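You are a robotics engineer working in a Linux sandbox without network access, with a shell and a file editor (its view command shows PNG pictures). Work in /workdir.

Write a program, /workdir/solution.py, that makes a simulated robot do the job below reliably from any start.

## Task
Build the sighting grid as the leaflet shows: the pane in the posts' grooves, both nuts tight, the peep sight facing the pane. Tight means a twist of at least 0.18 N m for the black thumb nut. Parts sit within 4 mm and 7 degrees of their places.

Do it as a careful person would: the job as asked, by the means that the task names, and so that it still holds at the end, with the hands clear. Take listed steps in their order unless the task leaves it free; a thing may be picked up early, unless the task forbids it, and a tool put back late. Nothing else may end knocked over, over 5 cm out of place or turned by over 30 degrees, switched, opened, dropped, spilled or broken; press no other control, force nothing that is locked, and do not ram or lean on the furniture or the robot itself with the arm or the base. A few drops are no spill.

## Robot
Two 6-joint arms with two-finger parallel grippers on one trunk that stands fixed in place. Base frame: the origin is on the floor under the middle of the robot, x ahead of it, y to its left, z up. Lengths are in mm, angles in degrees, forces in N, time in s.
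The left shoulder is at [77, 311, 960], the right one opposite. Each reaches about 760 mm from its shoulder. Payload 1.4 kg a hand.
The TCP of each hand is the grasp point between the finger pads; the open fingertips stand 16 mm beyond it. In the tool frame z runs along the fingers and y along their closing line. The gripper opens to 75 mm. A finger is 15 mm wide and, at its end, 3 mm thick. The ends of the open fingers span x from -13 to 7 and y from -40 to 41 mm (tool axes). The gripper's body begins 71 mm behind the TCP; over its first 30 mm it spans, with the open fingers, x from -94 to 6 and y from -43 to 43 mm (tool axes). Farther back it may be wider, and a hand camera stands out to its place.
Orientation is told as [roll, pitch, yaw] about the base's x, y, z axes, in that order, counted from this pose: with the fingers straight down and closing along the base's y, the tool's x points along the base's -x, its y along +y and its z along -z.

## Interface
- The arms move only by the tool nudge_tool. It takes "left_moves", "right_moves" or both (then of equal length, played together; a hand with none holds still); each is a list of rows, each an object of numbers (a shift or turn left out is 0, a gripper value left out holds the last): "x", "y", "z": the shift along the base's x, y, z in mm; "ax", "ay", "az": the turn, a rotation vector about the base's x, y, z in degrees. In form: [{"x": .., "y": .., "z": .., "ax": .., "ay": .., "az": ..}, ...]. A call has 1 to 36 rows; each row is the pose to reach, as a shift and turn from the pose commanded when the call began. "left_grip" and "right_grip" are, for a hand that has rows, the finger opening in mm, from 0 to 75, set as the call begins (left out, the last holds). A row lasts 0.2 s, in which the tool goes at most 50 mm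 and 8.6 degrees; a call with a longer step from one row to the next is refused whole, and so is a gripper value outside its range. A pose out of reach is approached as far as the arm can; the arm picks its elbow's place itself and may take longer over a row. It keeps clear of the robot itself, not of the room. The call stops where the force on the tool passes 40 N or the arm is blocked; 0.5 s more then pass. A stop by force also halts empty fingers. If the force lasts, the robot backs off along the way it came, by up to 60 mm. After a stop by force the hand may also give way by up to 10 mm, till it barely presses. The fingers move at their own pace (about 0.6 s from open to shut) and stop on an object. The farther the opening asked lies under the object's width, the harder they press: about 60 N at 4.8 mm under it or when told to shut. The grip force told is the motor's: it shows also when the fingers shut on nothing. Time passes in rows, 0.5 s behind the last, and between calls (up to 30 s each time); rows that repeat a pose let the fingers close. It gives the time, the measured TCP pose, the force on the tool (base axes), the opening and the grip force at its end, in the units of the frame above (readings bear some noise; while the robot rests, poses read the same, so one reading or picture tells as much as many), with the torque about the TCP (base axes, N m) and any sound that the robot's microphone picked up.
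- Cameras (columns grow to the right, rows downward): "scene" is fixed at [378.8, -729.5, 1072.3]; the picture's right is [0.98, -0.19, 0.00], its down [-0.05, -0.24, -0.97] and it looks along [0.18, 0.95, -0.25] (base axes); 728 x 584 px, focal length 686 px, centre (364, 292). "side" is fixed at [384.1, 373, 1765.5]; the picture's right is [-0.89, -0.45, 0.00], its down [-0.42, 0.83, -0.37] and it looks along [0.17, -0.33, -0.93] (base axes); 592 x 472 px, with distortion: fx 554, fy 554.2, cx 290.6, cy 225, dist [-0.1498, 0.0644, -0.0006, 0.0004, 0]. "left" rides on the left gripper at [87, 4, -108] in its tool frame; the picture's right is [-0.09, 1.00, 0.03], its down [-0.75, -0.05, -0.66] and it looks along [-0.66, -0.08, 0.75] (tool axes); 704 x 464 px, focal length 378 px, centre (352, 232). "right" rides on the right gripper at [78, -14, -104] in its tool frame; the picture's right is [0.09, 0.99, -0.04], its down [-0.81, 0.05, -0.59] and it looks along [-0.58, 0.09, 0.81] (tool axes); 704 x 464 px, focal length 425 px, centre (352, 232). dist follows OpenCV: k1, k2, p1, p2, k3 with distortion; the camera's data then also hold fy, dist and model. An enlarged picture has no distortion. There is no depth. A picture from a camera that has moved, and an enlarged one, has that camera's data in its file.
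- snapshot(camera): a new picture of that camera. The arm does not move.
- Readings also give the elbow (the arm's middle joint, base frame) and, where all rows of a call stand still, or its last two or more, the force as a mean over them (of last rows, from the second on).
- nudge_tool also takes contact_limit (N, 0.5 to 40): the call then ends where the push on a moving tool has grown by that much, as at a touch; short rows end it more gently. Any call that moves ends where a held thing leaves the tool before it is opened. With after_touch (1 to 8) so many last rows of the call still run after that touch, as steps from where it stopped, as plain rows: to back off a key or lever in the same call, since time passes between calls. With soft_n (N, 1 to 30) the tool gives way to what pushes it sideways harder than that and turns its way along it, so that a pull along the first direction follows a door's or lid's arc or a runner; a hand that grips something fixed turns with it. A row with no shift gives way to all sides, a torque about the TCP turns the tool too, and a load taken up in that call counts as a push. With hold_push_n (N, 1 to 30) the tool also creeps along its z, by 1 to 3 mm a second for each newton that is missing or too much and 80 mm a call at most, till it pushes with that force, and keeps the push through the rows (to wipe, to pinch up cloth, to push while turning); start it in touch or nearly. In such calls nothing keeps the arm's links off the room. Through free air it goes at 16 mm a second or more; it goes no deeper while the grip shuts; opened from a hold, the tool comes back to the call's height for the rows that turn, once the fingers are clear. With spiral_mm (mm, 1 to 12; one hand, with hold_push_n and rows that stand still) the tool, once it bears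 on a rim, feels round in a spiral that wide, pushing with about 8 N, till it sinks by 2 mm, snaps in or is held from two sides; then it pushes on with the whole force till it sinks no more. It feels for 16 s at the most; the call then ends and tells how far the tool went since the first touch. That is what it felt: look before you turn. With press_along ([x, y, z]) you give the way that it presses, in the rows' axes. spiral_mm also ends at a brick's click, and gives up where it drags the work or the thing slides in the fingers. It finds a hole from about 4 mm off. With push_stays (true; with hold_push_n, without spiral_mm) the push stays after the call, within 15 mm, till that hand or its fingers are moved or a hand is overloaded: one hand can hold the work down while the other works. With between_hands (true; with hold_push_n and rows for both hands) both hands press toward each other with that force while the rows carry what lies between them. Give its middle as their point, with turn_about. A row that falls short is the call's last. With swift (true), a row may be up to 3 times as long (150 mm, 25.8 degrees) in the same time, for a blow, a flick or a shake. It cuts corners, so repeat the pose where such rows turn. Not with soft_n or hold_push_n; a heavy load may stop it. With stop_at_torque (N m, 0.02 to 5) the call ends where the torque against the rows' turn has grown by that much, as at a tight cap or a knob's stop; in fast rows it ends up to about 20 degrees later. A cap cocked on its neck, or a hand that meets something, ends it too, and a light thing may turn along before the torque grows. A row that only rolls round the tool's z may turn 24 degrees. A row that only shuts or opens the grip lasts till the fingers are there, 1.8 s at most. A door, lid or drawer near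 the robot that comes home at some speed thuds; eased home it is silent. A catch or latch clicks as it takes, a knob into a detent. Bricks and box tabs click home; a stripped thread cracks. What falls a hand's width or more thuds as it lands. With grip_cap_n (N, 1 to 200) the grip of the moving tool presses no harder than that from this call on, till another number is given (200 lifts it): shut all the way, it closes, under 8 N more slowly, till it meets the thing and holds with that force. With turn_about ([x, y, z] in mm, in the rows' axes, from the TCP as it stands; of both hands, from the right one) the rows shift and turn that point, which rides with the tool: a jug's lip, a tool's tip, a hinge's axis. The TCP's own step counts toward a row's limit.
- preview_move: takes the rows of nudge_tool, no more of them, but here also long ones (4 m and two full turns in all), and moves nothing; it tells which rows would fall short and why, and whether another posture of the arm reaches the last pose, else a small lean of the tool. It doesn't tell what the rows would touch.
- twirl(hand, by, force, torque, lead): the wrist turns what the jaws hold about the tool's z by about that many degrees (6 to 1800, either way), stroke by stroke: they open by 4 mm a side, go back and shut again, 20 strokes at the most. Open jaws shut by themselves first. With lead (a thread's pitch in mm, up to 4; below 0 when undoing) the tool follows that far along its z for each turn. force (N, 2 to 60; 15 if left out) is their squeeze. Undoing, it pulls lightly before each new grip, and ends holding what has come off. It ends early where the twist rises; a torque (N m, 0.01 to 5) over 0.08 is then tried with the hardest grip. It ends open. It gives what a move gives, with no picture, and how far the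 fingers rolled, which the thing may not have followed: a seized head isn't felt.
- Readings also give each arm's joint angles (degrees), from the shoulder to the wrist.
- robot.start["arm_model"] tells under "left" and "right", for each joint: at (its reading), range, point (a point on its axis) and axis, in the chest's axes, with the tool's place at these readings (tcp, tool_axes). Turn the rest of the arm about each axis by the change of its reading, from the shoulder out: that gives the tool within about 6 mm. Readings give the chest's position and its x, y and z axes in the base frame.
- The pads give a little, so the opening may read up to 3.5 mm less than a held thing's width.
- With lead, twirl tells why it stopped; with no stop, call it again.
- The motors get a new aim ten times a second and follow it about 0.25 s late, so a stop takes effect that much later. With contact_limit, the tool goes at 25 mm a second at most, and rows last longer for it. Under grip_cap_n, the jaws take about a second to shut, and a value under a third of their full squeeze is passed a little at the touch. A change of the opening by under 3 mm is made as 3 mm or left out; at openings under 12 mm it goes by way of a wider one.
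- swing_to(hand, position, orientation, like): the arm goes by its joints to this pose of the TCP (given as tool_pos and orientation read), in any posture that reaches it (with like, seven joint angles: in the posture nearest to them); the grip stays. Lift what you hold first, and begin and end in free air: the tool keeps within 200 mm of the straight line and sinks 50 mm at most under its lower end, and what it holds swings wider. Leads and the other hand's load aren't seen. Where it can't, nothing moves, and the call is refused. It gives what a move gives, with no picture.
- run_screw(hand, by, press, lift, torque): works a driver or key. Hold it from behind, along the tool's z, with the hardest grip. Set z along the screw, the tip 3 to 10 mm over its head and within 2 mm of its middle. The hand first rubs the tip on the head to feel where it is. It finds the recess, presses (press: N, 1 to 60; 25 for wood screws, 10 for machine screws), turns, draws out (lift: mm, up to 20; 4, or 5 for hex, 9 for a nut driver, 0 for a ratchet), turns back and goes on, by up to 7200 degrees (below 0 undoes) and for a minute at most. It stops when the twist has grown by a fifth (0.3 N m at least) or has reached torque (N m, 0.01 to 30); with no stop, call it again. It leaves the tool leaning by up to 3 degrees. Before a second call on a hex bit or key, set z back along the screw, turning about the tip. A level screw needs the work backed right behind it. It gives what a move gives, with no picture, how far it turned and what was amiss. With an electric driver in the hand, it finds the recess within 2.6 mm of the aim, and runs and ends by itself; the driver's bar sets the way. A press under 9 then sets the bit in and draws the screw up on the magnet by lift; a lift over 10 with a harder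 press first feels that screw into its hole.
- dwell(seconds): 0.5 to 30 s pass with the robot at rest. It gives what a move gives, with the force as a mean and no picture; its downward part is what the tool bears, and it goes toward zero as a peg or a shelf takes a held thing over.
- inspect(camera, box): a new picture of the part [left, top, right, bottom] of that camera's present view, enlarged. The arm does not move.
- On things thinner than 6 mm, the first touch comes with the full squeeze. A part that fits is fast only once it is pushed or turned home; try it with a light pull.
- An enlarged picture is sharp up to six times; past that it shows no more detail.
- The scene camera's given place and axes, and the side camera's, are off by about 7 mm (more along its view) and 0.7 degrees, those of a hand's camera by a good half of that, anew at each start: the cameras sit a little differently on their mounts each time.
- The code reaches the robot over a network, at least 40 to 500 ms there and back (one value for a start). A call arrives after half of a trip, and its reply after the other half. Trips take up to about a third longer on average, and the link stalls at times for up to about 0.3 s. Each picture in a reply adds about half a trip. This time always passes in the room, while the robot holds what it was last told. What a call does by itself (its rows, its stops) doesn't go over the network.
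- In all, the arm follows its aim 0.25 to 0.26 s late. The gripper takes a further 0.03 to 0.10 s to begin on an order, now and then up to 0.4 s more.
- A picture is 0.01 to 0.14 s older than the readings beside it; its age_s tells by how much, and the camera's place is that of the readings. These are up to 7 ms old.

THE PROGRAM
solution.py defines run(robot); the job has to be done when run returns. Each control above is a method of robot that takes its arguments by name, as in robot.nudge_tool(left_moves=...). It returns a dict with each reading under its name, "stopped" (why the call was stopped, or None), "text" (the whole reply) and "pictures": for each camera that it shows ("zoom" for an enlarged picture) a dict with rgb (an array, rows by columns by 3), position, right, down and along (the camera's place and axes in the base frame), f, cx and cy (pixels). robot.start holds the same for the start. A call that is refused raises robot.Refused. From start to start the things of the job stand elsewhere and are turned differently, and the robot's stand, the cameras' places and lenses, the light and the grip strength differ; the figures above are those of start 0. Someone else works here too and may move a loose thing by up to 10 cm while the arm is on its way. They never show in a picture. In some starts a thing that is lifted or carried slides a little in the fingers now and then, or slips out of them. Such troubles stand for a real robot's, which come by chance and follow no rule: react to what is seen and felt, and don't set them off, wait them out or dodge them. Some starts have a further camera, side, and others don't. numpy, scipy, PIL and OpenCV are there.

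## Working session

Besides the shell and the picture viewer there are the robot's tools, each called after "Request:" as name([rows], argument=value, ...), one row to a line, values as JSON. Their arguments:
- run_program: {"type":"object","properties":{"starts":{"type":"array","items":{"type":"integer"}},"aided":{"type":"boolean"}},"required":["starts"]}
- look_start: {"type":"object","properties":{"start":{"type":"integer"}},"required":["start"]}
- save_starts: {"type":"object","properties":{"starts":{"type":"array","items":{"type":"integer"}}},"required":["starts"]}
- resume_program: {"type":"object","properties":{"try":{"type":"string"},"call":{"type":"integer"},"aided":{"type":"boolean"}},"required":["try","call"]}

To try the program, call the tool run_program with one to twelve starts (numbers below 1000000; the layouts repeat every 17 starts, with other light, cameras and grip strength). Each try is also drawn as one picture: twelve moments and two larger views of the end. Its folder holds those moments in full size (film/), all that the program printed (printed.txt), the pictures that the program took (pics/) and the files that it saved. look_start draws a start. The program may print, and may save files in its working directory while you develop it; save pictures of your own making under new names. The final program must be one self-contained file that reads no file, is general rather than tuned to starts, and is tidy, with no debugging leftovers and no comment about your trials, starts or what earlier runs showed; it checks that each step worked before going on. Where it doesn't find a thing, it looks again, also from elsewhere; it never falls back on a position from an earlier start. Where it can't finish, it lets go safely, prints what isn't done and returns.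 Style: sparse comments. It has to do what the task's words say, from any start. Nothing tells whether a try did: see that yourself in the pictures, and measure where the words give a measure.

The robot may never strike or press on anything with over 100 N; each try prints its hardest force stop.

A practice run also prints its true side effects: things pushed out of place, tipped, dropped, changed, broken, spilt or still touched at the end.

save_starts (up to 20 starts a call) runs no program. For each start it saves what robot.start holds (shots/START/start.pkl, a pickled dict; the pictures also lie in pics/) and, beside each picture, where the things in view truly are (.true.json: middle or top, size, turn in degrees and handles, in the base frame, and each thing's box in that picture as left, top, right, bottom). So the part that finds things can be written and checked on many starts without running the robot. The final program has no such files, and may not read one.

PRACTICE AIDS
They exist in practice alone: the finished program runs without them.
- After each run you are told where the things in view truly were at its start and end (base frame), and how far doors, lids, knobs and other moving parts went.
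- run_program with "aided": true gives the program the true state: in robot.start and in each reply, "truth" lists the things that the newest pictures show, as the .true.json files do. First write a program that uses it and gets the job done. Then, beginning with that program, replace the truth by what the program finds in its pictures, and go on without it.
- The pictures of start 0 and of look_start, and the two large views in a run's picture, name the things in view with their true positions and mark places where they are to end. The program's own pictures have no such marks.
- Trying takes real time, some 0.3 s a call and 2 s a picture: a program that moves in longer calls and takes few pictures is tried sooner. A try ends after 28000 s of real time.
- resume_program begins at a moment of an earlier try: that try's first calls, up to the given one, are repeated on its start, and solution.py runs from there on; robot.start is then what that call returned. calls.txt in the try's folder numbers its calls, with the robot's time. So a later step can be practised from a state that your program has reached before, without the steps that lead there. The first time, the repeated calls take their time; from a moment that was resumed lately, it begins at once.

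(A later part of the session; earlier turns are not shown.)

```bash
cd /workdir && cat src/30_vision.py src/40_belief.py
```

```text
class Picture:
    """A picture without distortion, with the camera's pose as the robot tells it."""

    BINS = 8

    def __init__(self, camera, data, stances=()):
        self.camera, self.stances = camera, stances
        self.f, self.centre = data["f"], np.array([data["cx"], data["cy"]]) - 0.5
        self.rgb = np.ascontiguousarray(data["rgb"])
        self.bend = data.get("dist", (0, 0))[:2]
        if "dist" in data:
            given, wanted = (np.array([[self.f, 0, self.centre[0]], [0, fy, self.centre[1]], [0, 0, 1]])
                             for fy in (data["fy"], self.f))
            self.rgb = cv2.undistort(self.rgb, given, np.asarray(data["dist"], float), None, wanted)
        self.size = np.array(self.rgb.shape[1::-1])
        u, _, v = np.linalg.svd(np.c_[data["right"], data["down"], data["along"]])
        self.told = pose(data["position"], u @ v)

    def project(self, points):
        """Pixels of points that are given in the camera's frame."""
        return self.centre + self.f * points[..., :2] / np.maximum(points[..., 2:], 1.0)

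    def through_lens(self, point):
        """The pixel of a point in the picture as the camera takes it."""
        r2 = (point[:2] @ point[:2]) / point[2] ** 2
        return self.centre + (self.project(point) - self.centre) * (1 + self.bend[0] * r2 + self.bend[1] * r2 ** 2)

    def holds(self, pixels, margin=0):
        return ((pixels >= margin) & (pixels <= self.size - 1 - margin)).all(-1)

    def smooth(self):
        return cv2.GaussianBlur(np.float32(255 * (np.arange(256) / 255) ** 0.75)[self.rgb], (0, 0), 0.8)

    def rays(self, step):
        """Directions in the camera's frame for every step-th pixel."""
        pixels = np.stack(np.meshgrid(*(np.arange(0, n, step) for n in self.size)), -1) + (step - 1) / 2
        return np.dstack([(pixels - self.centre) / self.f, np.ones(pixels.shape[:2])])

    def edge_distance(self):
        """For each direction of an edge's normal, the distance to the nearest such edge in tenths of a pixel."""
        soft = cv2.GaussianBlur(self.smooth, (0, 0), 0.7)
        dx, dy = (cv2.Sobel(soft, cv2.CV_32F, i, 1 - i) for i in (1, 0))
        xx, yy, xy = (np.einsum("ijk,ijk->ij", a, b) for a, b in ((dx, dx), (dy, dy), (dx, dy)))
        angle, strength = np.arctan2(2 * xy, xx - yy) / 2, np.sqrt(xx + yy)
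        edges = cv2.Canny(np.int16(strength * np.cos(angle)), np.int16(strength * np.sin(angle)), 45, 70, L2gradient=True) > 0
        sector = np.where(edges, np.floor(angle / np.pi * self.BINS) % self.BINS, -1).astype(np.int8)
        blanks = (np.uint8((sector != k) & (sector != (k - 1) % self.BINS)) for k in range(self.BINS))
        return np.stack([cv2.convertScaleAbs(cv2.distanceTransform(blank, cv2.DIST_L2, 3), alpha=10) for blank in blanks])

    def edge_score(self, pixels, normals, reach):
        """Near 1 for pixels that lie on an edge of their direction, 0 beyond reach of one."""
        sector = np.round(np.arctan2(normals[..., 1], normals[..., 0]) / np.pi * self.BINS).astype(int) % self.BINS
        u, v = np.moveaxis(np.clip(pixels + 0.5, 0, self.size - 1).astype(int), -1, 0)
        return np.where(self.holds(pixels), np.maximum(1 - self.edge_distance[sector, v, u] / (10 * reach), 0), 0.2)


def behind_balls(eye, points, balls):
    rays, centres = np.float32(points - eye), np.float32(balls[:, :3] - eye)
    along = unit(rays) @ centres.T
    reach = np.clip(along, 0, norm(rays)[:, None])
    return (reach * (2 * along - reach) > np.float32((centres ** 2).sum(1) - balls[:, 3] ** 2)).any(1)


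def hidden(eye, points, solids, balls):
    """Whether any of the solids (shape, pose, margin) or balls lies between the eye and each point."""
    covered, rays = behind_balls(eye, points, balls), unit(points - eye)
    for shape, T, margin in solids:
        middle = at(T, shape.middle) - eye
        near = np.flatnonzero(~covered & (middle @ middle - (rays @ middle) ** 2 < (shape.radius + 2 * abs(margin)) ** 2))
        if len(near):
            local_eye, local = at(inv(T), eye), apply(inv(T), points[near])
            covered[near] = np.any([solid.blocks(local_eye, local, margin) for solid in shape.solids], 0)
    return covered


class Outline:
    """The edges of one part where a picture should show them."""

    def __init__(self, picture, eye, shape, T, solids, balls, gap=5.0):
        self.picture = picture
        e = shape.edges
        M = inv(eye) @ T
        points = apply(M, e[:, :3])
        to_eye = unit(inv(M)[:3, 3] - e[:, :3])
        face1, face2 = (to_eye * e[:, 6:9]).sum(1), (to_eye * e[:, 9:12]).sum(1)
        contour = face1 * face2 <= 0
        pixels = picture.project(points)
        length = norm(picture.project(points + 0.1 * e[:, 3:6] @ M[:3, :3].T) - pixels) * 10 * e[:, 16]
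        keep = contour | ((np.minimum(face1, face2) > 0.12) & (e[:, 15] == 0))
        keep &= (points[:, 2] > 20) & picture.holds(pixels, 4)
        gap = np.clip(length[keep].sum() / 60, 2.0, max(gap, length[keep].sum() / 400))
        keep &= np.arange(len(e)) * 0.618034 % 1 < length / gap
        index = np.flatnonzero(keep)
        index = index[~hidden(eye[:3, 3], apply(T, e[index, :3]), solids, balls)]
        self.points, self.tangents = e[index, :3], e[index, 3:6]
        self.dark = e[index, 12:15]
        self.place(eye, T)

    def __len__(self):
        return len(self.points)

    def place(self, eye, T):
        """Sets the pixels, their normals, and how they move with a step of the part."""
        lever = self.points @ T[:3, :3].T
        points = (lever + T[:3, 3] - eye[:3, 3]) @ eye[:3, :3]
        self.pixels = self.picture.project(points)
        depth = np.maximum(points[:, 2:], 1.0)
        slide = (eye[:3, :2].T - (points[:, :2] / depth)[:, :, None] * eye[:3, 2]) * (self.picture.f / depth)[:, :, None]
        self.scale = self.picture.f / depth[:, 0]
        self.flow = np.concatenate([slide, np.cross(lever[:, None], slide)], 2)
        along = unit(np.einsum("nij,nj->ni", slide, self.tangents @ T[:3, :3].T))
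        self.normals = np.c_[-along[:, 1], along[:, 0]]
        self.rows = np.einsum("ni,nij->nj", self.normals, self.flow)
        self.polarity = np.sign((self.rows[:, :3] * (self.dark @ T[:3, :3].T)).sum(1))

    def search(self, reach):
        """Finds the steps in colour along each normal."""
        self.offsets = np.arange(-reach - 2, reach + 3, dtype=float)
        across = self.pixels[:, None] + self.offsets[:, None] * self.normals[:, None]
        along = np.c_[self.normals[:, 1], -self.normals[:, 0]][:, None]
        profile = np.mean([cv2.remap(self.picture.smooth, np.float32(across + k * along), None, cv2.INTER_LINEAR,
                                     borderMode=cv2.BORDER_REPLICATE) for k in (-1.5, 0, 1.5)], 0)
        slope = (profile[:, 2:] - profile[:, :-2]) / 2
        size = norm(slope)
        before, here, after = size[:, :-2], size[:, 1:-1], size[:, 2:]
        peak = (here >= before) & (here > after) & (slope[:, 1:-1].sum(2) * self.polarity[:, None] <= 0)
        self.strength = peak * np.clip((here - 2) / 7, 0, 1) * np.sqrt(here / (here.max(1, keepdims=True) + 1e-6))
        self.offsets = self.offsets[2:-2] + peak * (before - after) / np.minimum(2 * (before + after - 2 * here), -1e-6)
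        self.origin = self.pixels

    def match(self, width):
        """For each point, the way to the likeliest step and how well that fits."""
        way = self.offsets - ((self.pixels - self.origin) * self.normals).sum(1)[:, None]
        weight = self.strength / (1 + (way / width) ** 2) ** 2
        best = np.arange(len(way)), weight.argmax(1)
        return way[best], weight[best]

    def evidence(self, width):
        """The normal equations for a step of the part, and the share found of its worst direction of edges."""
        way, weight = self.match(width * max(1.0, 0.3 * self.scale.mean()))
        found, sought = (self.normals.T @ (self.normals * w[:, None]) + 2 * w.mean() * np.eye(2)
                         for w in (weight, np.ones(len(self))))
        self.quality = np.linalg.eigvals(np.linalg.solve(sought, found)).real.min()
        weight = weight * min(0.5, 30 / len(self)) / (0.4 ** 2 + (0.15 * self.scale) ** 2)
        return self.rows.T @ (self.rows * weight[:, None]), self.rows.T @ (weight * way), self.quality


def best_shift(outlines, flows, rng):
    """The mix of the modes in flows (each one standard deviation) that lays the outlines best on edges."""
    across = np.vstack([np.einsum("ni,nij->nj", o.normals, flow) for o, flow in zip(outlines, flows)])
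    power, modes = np.linalg.eigh(across.T @ across / len(across))
    size, modes = np.sqrt(np.maximum(power[:-9:-1], 1e-9)), modes[:, :-9:-1]
    if size[0] < 0.8:
        return np.zeros(len(modes))
    telling = ((across @ modes) ** 2 / (size ** 2 + 0.5)).sum(1) + 0.2
    picks = np.split(rng.random(len(across)) < 170 * telling / telling.sum(), np.cumsum([len(o) for o in outlines])[:-1])
    flows = [np.float32(flow[pick] @ modes).reshape(-1, len(size)).T for flow, pick in zip(flows, picks)]
    reach = np.clip(size[0] / 1.8, 3, 14)
    tries = rng.normal(size=(int(np.clip(40 * np.prod(1 + 2 * size / reach), 300, 6000)), len(size))) * 1.3
    tries[0] = 0
    while True:
        score = np.hstack([o.picture.edge_score(np.float32(o.pixels[pick]) + (np.float32(tries) @ flow).reshape(len(tries), -1, 2),
                                                o.normals[pick], reach)
                           for o, flow, pick in zip(outlines, flows, picks)]).mean(1)
        best = tries[np.argsort(0.004 * (tries ** 2).sum(1) - score)[:16]]
        if reach <= 2.0:
            return modes @ best[0]
        tries = np.vstack([best, np.repeat(best, 30, 0) + rng.normal(size=(480, len(size))) * np.minimum(0.25 * reach / size, 0.6)])
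        reach *= 0.8
class Belief:
    """A Kalman filter for corrections to everything that is only roughly known."""

    def __init__(self):
        self.P, self.prior, self.members = np.zeros((0, 0)), np.zeros(0), []

    def enrol(self, member, deviation):
        self.members.append(member)
        self.P, self.prior = block_diag(self.P, np.diag(np.square(deviation))), np.r_[self.prior, deviation]
        return slice(len(self.P) - len(deviation), len(self.P))

    def correct(self, step):
        for member in self.members:
            member.correct(step[member.span])

    def unlearn(self, share):
        """Brings back a share of the doubt that there was at the outset."""
        self.P += np.diag((share * self.prior) ** 2)

    def state(self):
        return [member.local.copy() for member in self.members], self.P.copy()

    def restore(self, state):
        for member, local in zip(self.members, state[0]):
            member.local = local.copy()
        self.P = state[1].copy()

    def replace(self, span, slopes):
        """The members of span become this linear function of the state."""
        self.P[span] = slopes @ self.P
        self.P[:, span] = self.P @ slopes.T

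    def given(self, information):
        P = np.linalg.solve(np.eye(len(self.P)) + self.P @ information, self.P)
        return (P + P.T) / 2

    def measure(self, slopes, miss, deviation):
        """Learns that the linear function slopes of the state is miss."""
        J = slopes / deviation[:, None]
        self.P = self.given(J.T @ J)
        self.correct(self.P @ J.T @ (miss / deviation))

    def root(self):
        values, vectors = np.linalg.eigh(self.P)
        return vectors * np.sqrt(np.maximum(values, 0))


class Frame:
    """An uncertain pose within a parent frame. Its corrections go along its own axes."""

    def __init__(self, belief, parent, local, deviation):
        self.belief, self.parent, self.local = belief, parent, local
        self.span = belief.enrol(self, deviation)

    @property
    def T(self):
        return self.parent.T @ self.local if self.parent else self.local

    @property
    def place(self):
        return self.T[:3, 3]

    def correct(self, step):
        self.local = self.local @ pose(step[:3], exp_rot(step[3:]))

    def slopes(self, point):
        """How the state moves the frame, as a step about a point."""
        T = self.T
        J = self.parent.slopes(point) if self.parent else np.zeros((6, len(self.belief.P)))
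        J[:, self.span] += lever(point - T[:3, 3]) @ axes_of(T)
        return J

    def slopes_from(self, other):
        return self.slopes(self.place) - other.slopes(self.place)

    def doubt(self, other, point):
        """Standard deviations of the pose as seen from another frame, about a point."""
        J = self.slopes(point) - other.slopes(point)
        return np.sqrt(np.abs(((J @ self.belief.P) * J).sum(1)))

    def confine(self, other, T, deviation, about=None):
        """Learns that it lies near a pose that goes with another frame, along the axes of about."""
        about = T if about is None else about
        M = axes_of(about).T @ lever(about[:3, 3] - self.place)
        self.belief.measure(M @ self.slopes_from(other), M @ step_between(self.T, T), deviation)

    def attach(self, parent):
        T = self.T
        self.belief.replace(self.span, axes_of(T).T @ self.slopes_from(parent))
        self.parent, self.local = parent, inv(parent.T) @ T

    def relabel(self, turn):
        """Turns the frame about its origin by a known amount."""
        self.belief.replace(self.span, axes_of(turn).T @ np.eye(len(self.belief.P))[self.span])
        self.local = self.local @ turn

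    def loosen(self, deviation, about=None):
        """Allows for an unseen move, along the axes of the pose about and about its origin."""
        T = self.T
        about = T if about is None else about
        M = axes_of(T).T @ lever(T[:3, 3] - about[:3, 3]) @ axes_of(about) * deviation
        self.belief.P[self.span, self.span] += M @ M.T

    def assume(self, parent, T, deviation, about=None):
        """Forgets what was known and starts from a guess."""
        self.belief.replace(self.span, np.zeros((6, len(self.belief.P))))
        self.parent, self.local = parent, inv(parent.T) @ T
        self.loosen(deviation, about)


class Thing(Frame):
    def __init__(self, name, shape, parent, local=np.eye(4), deviation=np.zeros(6)):
        super().__init__(parent.belief, parent, local, deviation)
        self.name, self.shape, self.seat = name, shape, None

    @property
    def middle(self):
        return at(self.T, self.shape.middle)

    def rests_on(self, other):
        return self.parent is other or isinstance(self.parent, Thing) and self.parent.rests_on(other)


class Joints:
    """The true angles of an arm's joints: the readings plus offset, gain, sag, play and a rest that wanders."""

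    MASSES = [(1, 1.5, (0, 0, 132)), (2, 1.0, (0, 0, 125)), (3, 0.47, (-50, 0, 60)), (4, 0.37, (0, 0, 0)),
              (5, 0.7, (0, 0, 80))]
    USUAL = np.array([0, 30, 85, 40, 0, 0]) * DEG
    PLAY_LAG = np.array([0.15, 1.0, 0.7, 0.7, 0.5, 0.6]) * DEG
    WANDER = np.array([0.06, 0.08, 0.08, 0.15, 0.15, 0.15]) * DEG

    def __init__(self, belief, chain):
        self.belief, self.chain = belief, chain
        self.shoulder = Frame(belief, None, pose(chain.root), spread((8, 8, 3), 0.4))
        self.local = DEG * np.array([[0] * 6, [0] * 6, [0, 0.1, 0.05, 0.4, 0.1, 0],
                                     [-0.19, -0.07, -0.03, -0.04, -0.11, -0.09], [0] * 6])
        deviation = DEG * np.array([[1, 1, 1, 2.2, 1.3, 1.3], [0.4] * 6, [0, 0.06, 0.08, 0.25, 0.25, 0],
                                    [0.03] * 6, self.WANDER / DEG])
        self.span = belief.enrol(self, deviation.ravel())
        self.read = self.seen_at = self.USUAL
        self.present = self.causes(self.read, np.zeros(6))

    def weight(self, q):
        """Roughly the torque of gravity on each joint, in N m."""
        F = self.chain.frames(q)
        axes, torque = F[range(6), :3, [2, 1, 1, 1, 0, 2]], np.zeros(6)
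        for link, mass, centre in self.MASSES:
            arm = at(F[link], centre) - F[:link + 1, :3, 3]
            torque[:link + 1] += 0.00981 * mass * (arm[:, 0] * axes[:link + 1, 1] - arm[:, 1] * axes[:link + 1, 0])
        return torque

    def causes(self, q, lag):
        return np.array([np.ones(6), q - self.USUAL, self.weight(q), np.tanh(lag / self.PLAY_LAG), np.ones(6)])

    def to_reading(self, q):
        return q - (self.local * self.causes(q - self.local[0], np.zeros(6))).sum(0)

    @property
    def q(self):
        return self.read + (self.local * self.present).sum(0)

    @property
    def mount(self):
        return self.shoulder.T @ pose(-self.chain.root)

    @property
    def T(self):
        return self.mount @ self.chain.forward(self.q)

    def jacobian(self, point):
        return lever(point - self.T[:3, 3]) @ axes_of(self.mount) @ self.chain.jacobian(self.q)

    def slopes(self, point):
        J = self.shoulder.slopes(point)
        J[:, self.span] += np.tile(self.jacobian(point), len(self.local)) * self.present.ravel()
        return J

    def correct(self, step):
        self.local = self.local + step.reshape(self.local.shape)

    def loosen(self, deviation, keep=1.0):
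        """Keeps a share of the unexplained rest, and allows for more of it."""
        rest = slice(self.span.stop - 6, self.span.stop)
        self.local[-1] *= keep
        self.belief.replace(rest, keep * np.eye(len(self.belief.P))[rest])
        self.belief.P[rest, rest] += np.eye(6) * deviation ** 2

    def wander(self):
        """Lets the unexplained rest fade by how far the arm has gone since it was last seen."""
        way, self.seen_at = norm(self.read - self.seen_at), self.read
        if way > 0:
            keep = 0.92 * np.exp(-way / 0.6)
            self.loosen(np.sqrt(1 - keep ** 2) * self.WANDER, keep)
```

```bash
cd /workdir && cat src/50_arm.py src/60_world.py
```

```text
class Setback(Exception):
    """A step that did not work."""


class Stopped(Setback):
    """A move that the robot ended early."""


def balls(a, b, count, radius):
    return np.c_[np.linspace(a, b, count), np.full(count, radius)]


class Arm:
    """Moves one soft arm along paths of true joint angles, against the friction of its joints."""

    STIFFNESS = np.array([80.0, 80.0, 80.0, 10.0, 10.0, 10.0])
    PULSE_GAIN = np.array([1.1, 1.2, 0.9, 0.6, 0.7, 0.75])
    PRELOAD = np.array([0.36, 0, 0, 0, 0, 0]) * DEG
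    SUBSETS = np.array(list(itertools.product((0.0, 1.0), repeat=6))[1:])
    LINKS = {1: balls((0, 0, 0), (0, 0, 264), 7, 52),
             2: balls((-25, 0, 40), (0, 0, 252), 7, 52),
             3: np.vstack([balls((-30, 0, 15), (-68, 0, 74), 3, 44), [0, 0, 74, 40]])}

    def __init__(self, robot, side, belief):
        self.robot, self.side = robot, side
        self.chain = Chain(robot.start, side)
        self.joints = Joints(belief, self.chain)
        self.tool = Thing("palm", PALM, self.joints, deviation=spread(1.5, 0.5))
        told = self.told_pose(robot.start)
        self.view = Picture(side, robot.start["pictures"][side])
        self.camera = Frame(belief, self.tool, inv(told) @ self.view.told, spread((2.3, 2.3, 4.8), 0.27))
        self.fingers = {s: Thing("finger", shape, self.tool) for s, shape in FINGERS.items()}
        self.command = self.told_angles(robot.start)
        self.bias, self.drag = np.zeros(6), np.zeros(6)
        self.other, self.load, self.lost, self.grip, self.adrift = None, None, False, 75.0, False
        self.read(robot.start)

    def told_pose(self, reply):
        turn = Rotation.from_euler("xyz", reply[self.side + "_orientation"], degrees=True)
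        return pose(reply[self.side + "_tool_pos"], turn.as_matrix() @ FINGERS_DOWN)

    def told_angles(self, reply):
        return self.chain.inverse(self.told_pose(reply))[0]

    def read(self, reply):
        q = self.chain.from_readings(reply[self.side + "_joint angles"])
        noise = spread(0.105, 0.058)
        J = self.chain.jacobian(q) / noise[:, None]
        error = step_between(self.chain.forward(q), self.told_pose(reply)) / noise
        q = q + np.linalg.solve(J.T @ J + np.eye(6) / noise[3] ** 2, J.T @ error)
        self.reply = reply
        self.stance = q, self.joints.causes(q, self.command - q), reply[self.side + "_opening"]

    @property
    def stance(self):
        return self.joints.read, self.joints.present, self.opening

    @stance.setter
    def stance(self, stance):
        self.joints.read, self.joints.present, self.opening = stance
        for side, finger in self.fingers.items():
            finger.local = pose((0, side * self.opening / 2, 0))

    @property
    def q(self):
        return self.joints.q

    @property
    def T(self):
        return self.tool.T

    def forward(self, q):
        return self.joints.mount @ self.chain.forward(q) @ self.tool.local

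    def inverse(self, T):
        return self.chain.inverse(inv(self.joints.mount) @ T @ inv(self.tool.local))

    def hand(self, opening):
        """Balls (x, y, z, radius) that fill the hand, in the tool's frame."""
        camera, half = self.camera.local[:3, 3], opening / 2
        finger = np.vstack([balls((5.5, 1.5, 14.5), (-3.5, 1.5, 14.5), 3, 1.5),
                            balls((5, 2.3, 8), (4.5, 3, -8), 4, 2.3),
                            balls((-8, 2, 9), (-42, 2, -38), 8, 2.0),
                            balls((1, 6, -20), (0, 17, -50), 4, 6.0),
                            balls((-50, 7, -50), (-88, 7, -60), 4, 7.0)]) + [0, half, 0, 0]
        width = max(28, half + 12)
        return np.vstack([finger, finger * [1, -1, 1, 1],
                          *(balls((x, -width, -75), (x, width, -75), 5, 19) for x in (-84, -57, -30, -4)),
                          balls((-44, 0, -100), (-44, 0, -170), 4, 35), [-82, 0, -102, 20],
                          balls((0, 0, -125), camera - (10, 0, 15), 6, 9), np.r_[camera - (-3, 0, 4), 17]])

    def body(self, q, opening):
        """Centres and radii of the balls of the links and then of the hand."""
        F = self.joints.mount @ self.chain.frames(q)
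        parts = [(F[..., link, :, :], b) for link, b in self.LINKS.items()]
        parts.append((F[..., 6, :, :] @ self.tool.local, self.hand(opening)))
        return np.concatenate([apply(T, b[:, :3]) for T, b in parts], -2), np.concatenate([b[:, 3] for _, b in parts])

    def rows_needed(self, path, mm, degrees):
        F = self.chain.forward(path)
        turn = norm(log_rot(F[1:, :3, :3] @ np.swapaxes(F[:-1, :3, :3], 1, 2)))
        return np.maximum.reduce([norm(np.diff(F[:, :3, 3], axis=0)) / mm, turn / (degrees * DEG),
                                  np.abs(np.diff(path, axis=0)).max(1) / (1.5 * degrees * DEG)])

    def play(self, commands, **options):
        """Sends commands for the motors, one to a row."""
        path = np.clip(np.vstack([self.command, commands]), self.chain.low + DEG, self.chain.high - DEG)
        path[0] = self.command
        counts = np.maximum(np.ceil(self.rows_needed(path, 47, 24 if "swift" in options else 8.4)), 1).astype(int)
        path = np.vstack([np.linspace(a, b, n + 1)[1:] for a, b, n in zip(path, path[1:], counts)])
        for first in range(0, len(path), 36):
            part, origin = path[first:first + 36], self.chain.forward(self.command)
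            rows = [dict(zip(("x", "y", "z", "ax", "ay", "az"), (step_between(origin, T) / spread(1, 1)).tolist()))
                    for T in self.chain.forward(part)]
            try:
                reply = self.robot.nudge_tool(**{self.side + "_moves": rows}, **options)
            except self.robot.Refused as refusal:
                raise Setback(f"a move of the {self.side} arm was refused ({refusal})") from refusal
            self.command = part[-1]
            self.read(reply)
            if reply["stopped"] or "out of reach" in reply["text"]:
                trace("ANCHOR", reply["stopped"], [line for line in reply["text"].split("\n") if "reach" in line])
                self.command, self.adrift = self.told_angles(reply), True
            if self.adrift:
                self.anchor()
            if reply["stopped"]:
                # A stop sets the idle arm's command to its measured pose, too.
                self.other.command = self.other.told_angles(reply)
                self.lost = self.lost or "left the tool" in reply["stopped"]
                raise Stopped(f"the {self.side} arm was {reply['stopped']}")

    def anchor(self):
        """Commands the present pose outright, so that the command is known again."""
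        here = self.reply
        with contextlib.suppress(self.robot.Refused):
            reply = self.robot.swing_to(hand=self.side, position=here[self.side + "_tool_pos"],
                                        orientation=here[self.side + "_orientation"], like=here[self.side + "_joint angles"])
            self.command, self.adrift = self.told_angles(here), False
            self.read(reply)

    def band(self, q):
        """The middle and half the width of the band of commands that leave the joints at rest at q."""
        weight = self.joints.weight(q)
        middle = self.joints.to_reading(q) - DEG * weight * [0, 0.032, 0.02, 0.11, 0, 0]
        return middle, DEG * ([0.56, 0.25, 0.55, 0.82, 0.72, 0.7] + np.abs(weight) * [0, 0.135, 0.075, 0, 0, 0]) + self.drag

    def glide(self, path, speed=28.0, turn=6.5, wait=0, settle=2, press=(0, 0, 0), relax=True, **options):
        """Follows a path at speed mm and turn degrees a row, leading each joint by what it would trail."""
        path = np.vstack([self.q, path])
        path = np.vstack([np.linspace(a, b, 2 + int(norm(b - a) / 0.1))[:-1] for a, b in zip(path, path[1:])] + [path[-1]])
        way = np.r_[0, np.cumsum(self.rows_needed(path, speed, min(turn, speed / 2.5)) + 1e-9)]
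        count = int(way[-1] + 2.5)
        pace = np.minimum(np.minimum(2 * np.arange(count) + 2, count - np.arange(count)), 4)
        marks = np.r_[0, np.cumsum(pace)] * way[-1] / pace.sum()
        path = np.stack([np.interp(marks, way, column) for column in path.T], 1)
        commands, lead = [self.command + self.pressing(self.q, press)] * wait, np.zeros(6)
        for q, step in zip(path[1:], np.diff(path, axis=0)):
            middle, half = self.band(q)
            lead = np.clip(lead + step / (0.1 * DEG), -1, 1)
            steady = middle + lead * half + self.pressing(q, press)
            commands.append(steady + step * [0.1, 0.1, 0.1, 0.5, 0.5, 0.5])
        self.play(commands + [steady] * settle + [middle + self.PRELOAD] * relax, **options)
        self.bias *= 0.3

    def relax(self):
        self.play([self.band(self.q)[0] + self.PRELOAD])

    def twist(self, point):
        """The torque that the motors tell about the upright through a point, in N m."""
        torque, force = (np.array(self.reply[self.side + reading]) for reading in ("_ft_torque", "_ft_force"))
        return (torque + np.cross(self.T[:3, 3] - point, force) / 1000)[2]

    def line(self, A, B):
        """Joint angles along the straight way between two tool poses."""
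        step = step_between(A, B)
        count = 2 + int(norm(step / spread(8, 4)))
        return self.inverse(np.array([moved(A, step * s) for s in np.linspace(0, 1, count)]))

    def slide(self, T, speed=12.0, **options):
        path, room = self.line(self.T, T)
        if room[-1] < -8 * DEG:
            raise Setback(f"the {self.side} arm doesn't reach far enough")
        self.glide(path[1:], speed, **options)

    def pulse(self, step, free=True):
        """Knocks the joints on by a small step, and learns from how far they went if nothing touches."""
        before, way = self.q, np.sign(step)
        middle, half = self.band(before)
        peak = middle + self.bias + way * half + step / self.PULSE_GAIN
        rest = middle + self.PRELOAD + 0.6 * step
        self.play([np.where(way, self.command + (peak - self.command) / 0.6, rest), rest])
        gone = (self.q - before) * way
        miss = np.abs(way) * ((np.abs(step) - gone) / self.PULSE_GAIN + 0.08 * DEG * (gone < 0.05 * DEG))
        miss = np.clip(miss, -0.5 * DEG, (0.4 if free else 0.15) * DEG)
        self.bias = 0.88 * self.bias + 0.35 * way * miss
        self.drag = np.clip(self.drag + 0.1 * free * miss, -0.3 * DEG, 0.6 * DEG)

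    def error(self, goal, tip):
        """The step that the tool lacks to a goal, about a point of the tool."""
        return step_between(self.T @ pose(tip), goal @ pose(tip))

    def best_step(self, goal, tip, weights):
        """The step, of as few joints as will do, that is likely to leave the least error."""
        error = weights @ self.error(goal, tip)
        J = weights @ self.joints.jacobian(at(self.T, tip))
        effect = (J ** 2).sum(0)
        used = J * self.SUBSETS[:, None]
        steps = np.linalg.solve(np.swapaxes(used, 1, 2) @ used + np.diag(0.001 * effect), (error @ used)[..., None])[..., 0]
        scatter = (0.03 * steps) ** 2 + self.SUBSETS * (DEG * np.array([0.03, 0.04, 0.05, 0.02, 0.02, 0.02])) ** 2
        return steps[np.argmin(((steps @ J.T - error) ** 2).sum(1) + scatter @ effect)]

    def inch(self, goal, tip, weights, pulses=12):
        """Pulses until the weighted error at the tip is under 1."""
        glides = 0
        for _ in range(pulses):
            if norm(weights @ self.error(goal, tip)) < 1:
                return
            step = self.best_step(goal, tip, weights)
            if np.abs(step).max() < 0.8 * DEG:
                self.pulse(0.85 * step)
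            elif (glides := glides + 1) == 3:
                self.anchor()
            else:
                self.glide([self.q + step], 12)

    def gripping(self, opening, force=200):
        """The options that set the fingers as a move begins."""
        self.grip = float(opening)
        return {"grip_cap_n": force, self.side + "_grip": self.grip}

    def jaws(self, opening, force=200):
        self.play([self.command] * 2, **self.gripping(opening, force))

    def pressing(self, q, force):
        """What to add to the commands for the fingertips to press with a force in N."""
        tips = self.chain.forward(q)[:3, 2] * 8
        return force @ (lever(tips) @ self.chain.jacobian(q))[:3] / 1000 / self.STIFFNESS
class World:
    """What the robot knows of its cameras, its arms and the things on the table."""

    def __init__(self, robot):
        self.robot, self.rng, self.belief = robot, np.random.default_rng(0), Belief()
        self.table = Frame(self.belief, None, pose((0, 0, 740)), spread((10, 10, 15), (0, 0, 1)))
        self.arms = [Arm(robot, side, self.belief) for side in ("left", "right")]
        self.views = {name: Picture(name, robot.start["pictures"][name])
                      for name in ("scene", "side") if name in robot.start["pictures"]}
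        self.fixed = list(self.views)
        self.cameras = {name: Frame(self.belief, None, view.told, spread((4.2, 4.2, 8.5), 0.48))
                        for name, view in self.views.items()}
        for arm, other in itertools.permutations(self.arms):
            self.views[arm.side], self.cameras[arm.side], arm.other = arm.view, arm.camera, other
        self.things = []
        self.clutter = None

    def put(self, thing, T, deviation, parent=None):
        """Takes a thing to be near a pose."""
        thing.assume(parent or self.table, T, deviation, pose(at(T, thing.shape.middle * (1, 1, 0))))
        if thing not in self.things:
            self.things.append(thing)

    def forget(self, *things):
        self.things = [thing for thing in self.things if thing not in things]

    @property
    def resting(self):
        return [thing for thing in self.things if all(thing is not arm.load for arm in self.arms)]

    @property
    def stances(self):
        return [arm.stance for arm in self.arms]

    @contextlib.contextmanager
    def recalled(self, picture):
        """The frame of a picture's camera, with the arms as they stood for it."""
        now = self.stances
        for arm, stance in zip(self.arms, picture.stances):
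            arm.stance = stance
        try:
            yield self.cameras[picture.camera]
        finally:
            for arm, stance in zip(self.arms, now):
                arm.stance = stance

    def eye(self, picture):
        with self.recalled(picture) as camera:
            return camera.T

    def snapshot(self, camera):
        return Picture(camera, self.robot.snapshot(camera=camera)["pictures"][camera], self.stances)

    def zoom(self, camera, point, width):
        """An enlarged picture of about width mm round a point, or None where that is out of view."""
        view, local = self.views[camera], at(inv(self.cameras[camera].T), point)
        if local[2] < 30 or not view.holds(view.project(local), -0.2 * width * view.f / local[2]):
            return None
        size = view.size * max(width * view.f / local[2] / view.size[1], 1 / 6)
        if size[0] > 0.85 * view.size[0]:
            return self.snapshot(camera)
        corner = np.clip(view.through_lens(local) - size / 2, 0, view.size - size)
        box = [int(v) for v in (*corner, *(corner + size))]
        return Picture(camera, self.robot.inspect(camera=camera, box=box)["pictures"]["zoom"], self.stances)

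    def locate(self, arm):
        """Takes a picture with a hand's camera and finds the hand's pose from the things in it."""
        picture, before = self.snapshot(arm.side), self.belief.state()
        if self.fit([picture], *self.resting) < 0.5:
            self.belief.restore(before)
            arm.joints.loosen(0.5 * DEG)
            self.fit([picture], *self.resting, least=0.35)
        return picture

    def blockers(self, camera):
        """The solids and the balls of the robot that may hide something from a camera."""
        solids, round_ones = [(TRUNK, np.eye(4), -4.0)], []
        for arm in self.arms:
            T = arm.T
            solids += [(PALM, T, 2.0)] + [(f.shape, T @ f.local, 0.8) for f in arm.fingers.values()]
            centres, radii = arm.body(arm.q, arm.opening)
            round_ones.append(np.c_[centres, radii][radii > (30 if arm.side == camera else 8)])
        return solids, np.vstack(round_ones)

    def outlines(self, pictures, things):
        found = []
        for picture in pictures:
            with self.recalled(picture) as camera:
                solids, round_ones = self.blockers(picture.camera)
                solids += [(thing.shape, thing.T, -0.15) for thing in self.things]
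                for thing in things:
                    in_front = (solids, round_ones) if thing in self.things else ([], round_ones[:0])
                    outline = Outline(picture, camera.T, thing.shape, thing.T, *in_front)
                    outline.thing, outline.slopes = thing, thing.slopes_from(camera)
                    found.append(outline)
        return [outline for outline in found if len(outline) >= 10]

    def fit(self, pictures, *things, least=0.25):
        """Lays things on their edges in pictures and learns from that. Tells how well they fit, or 0."""
        for arm in self.arms:
            arm.joints.wander()
        outlines = self.outlines(pictures, things)
        if not outlines:
            return 0.0
        before, root = self.belief.state(), self.belief.root()
        total = root @ best_shift(outlines, [o.flow @ (o.slopes @ root) for o in outlines], self.rng)
        self.belief.correct(total)
        outlines = self.outlines(pictures, things)
        for o in outlines:
            o.search(7)
        for width in (3.0, 2.0, 1.5, 1.2, 1.0, 1.0):
            information, pull, fits = np.zeros_like(root), np.zeros(len(root)), []
            eyes = {picture: self.eye(picture) for picture in pictures}
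            for o in outlines:
                o.place(eyes[o.picture], o.thing.T)
                H, g, quality = o.evidence(width)
                if quality > least or width > 1.2:
                    information, pull = information + o.slopes.T @ H @ o.slopes, pull + o.slopes.T @ g
                    fits.append(quality)
            P = self.belief.given(information)
            step = P @ (pull + information @ total) - total
            self.belief.correct(step)
            total += step
        if not fits:
            self.belief.restore(before)
            return 0.0
        self.belief.P = P
        return max(fits)

    def agreement(self, pictures, thing):
        """The share of a thing's edges that the pictures show where they are believed to be."""
        outlines = self.outlines(pictures, [thing])
        for o in outlines:
            o.search(5)
        return sum(len(o) * o.evidence(1.2)[2] for o in outlines) / (sum(len(o) for o in outlines) + 15)

    def darkness(self, pictures, shape, T):
        """How clearly the pictures show the marks of a part with this pose."""
        total = 0.0
        for picture in pictures:
            M = inv(self.eye(picture)) @ T
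            for point, normal, aside in shape.marks:
                points = apply(M, point + np.outer((-1, 1, -0.15, 0, 0.15), aside))
                pixels = picture.project(points).round().astype(int)
                if unit(points[3]) @ M[:3, :3] @ normal < -0.2 and picture.holds(pixels).all():
                    light = np.log(picture.smooth[pixels[:, 1], pixels[:, 0]].mean(1) + 10)
                    total += np.clip(light[:2].min() - light[2:].min() - 0.06, -0.06, 0.4)
        return total

    def turn_right(self, pictures, thing, ways):
        """Of so many turns that give the same outline, takes the one that its marks show."""
        turns = upright(0, 0, 0, np.arange(ways) * 2 * np.pi / ways)
        scores = [self.darkness(pictures, thing.shape, thing.T @ turn) for turn in turns]
        trace("marks", thing.name, np.array(scores))
        thing.relabel(turns[np.argmax(scores)])
        return max(scores)

    def choose(self, pictures, thing, poses, deviation, least, enough=1, parent=None, odds=itertools.repeat(0)):
        """Tries a thing at each pose and leaves it at the best, or forgets it if none agrees well enough."""
        before, best = self.belief.state(), (least, None)
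        for T, bonus in zip(poses, odds):
            self.put(thing, T, deviation, parent)
            self.fit(pictures, thing)
            score = self.agreement(pictures, thing) + bonus
            trace("guess", thing.name, thing.middle.round(), int(tilt_of(thing.T) / DEG), int(yaw_of(thing.T) / DEG), round(score, 2))
            if score > best[0]:
                best = score, self.belief.state()
            self.belief.restore(before)
            if score > enough:
                break
        if best[1]:
            self.belief.restore(best[1])
        else:
            self.forget(thing)
        return thing in self.things
```

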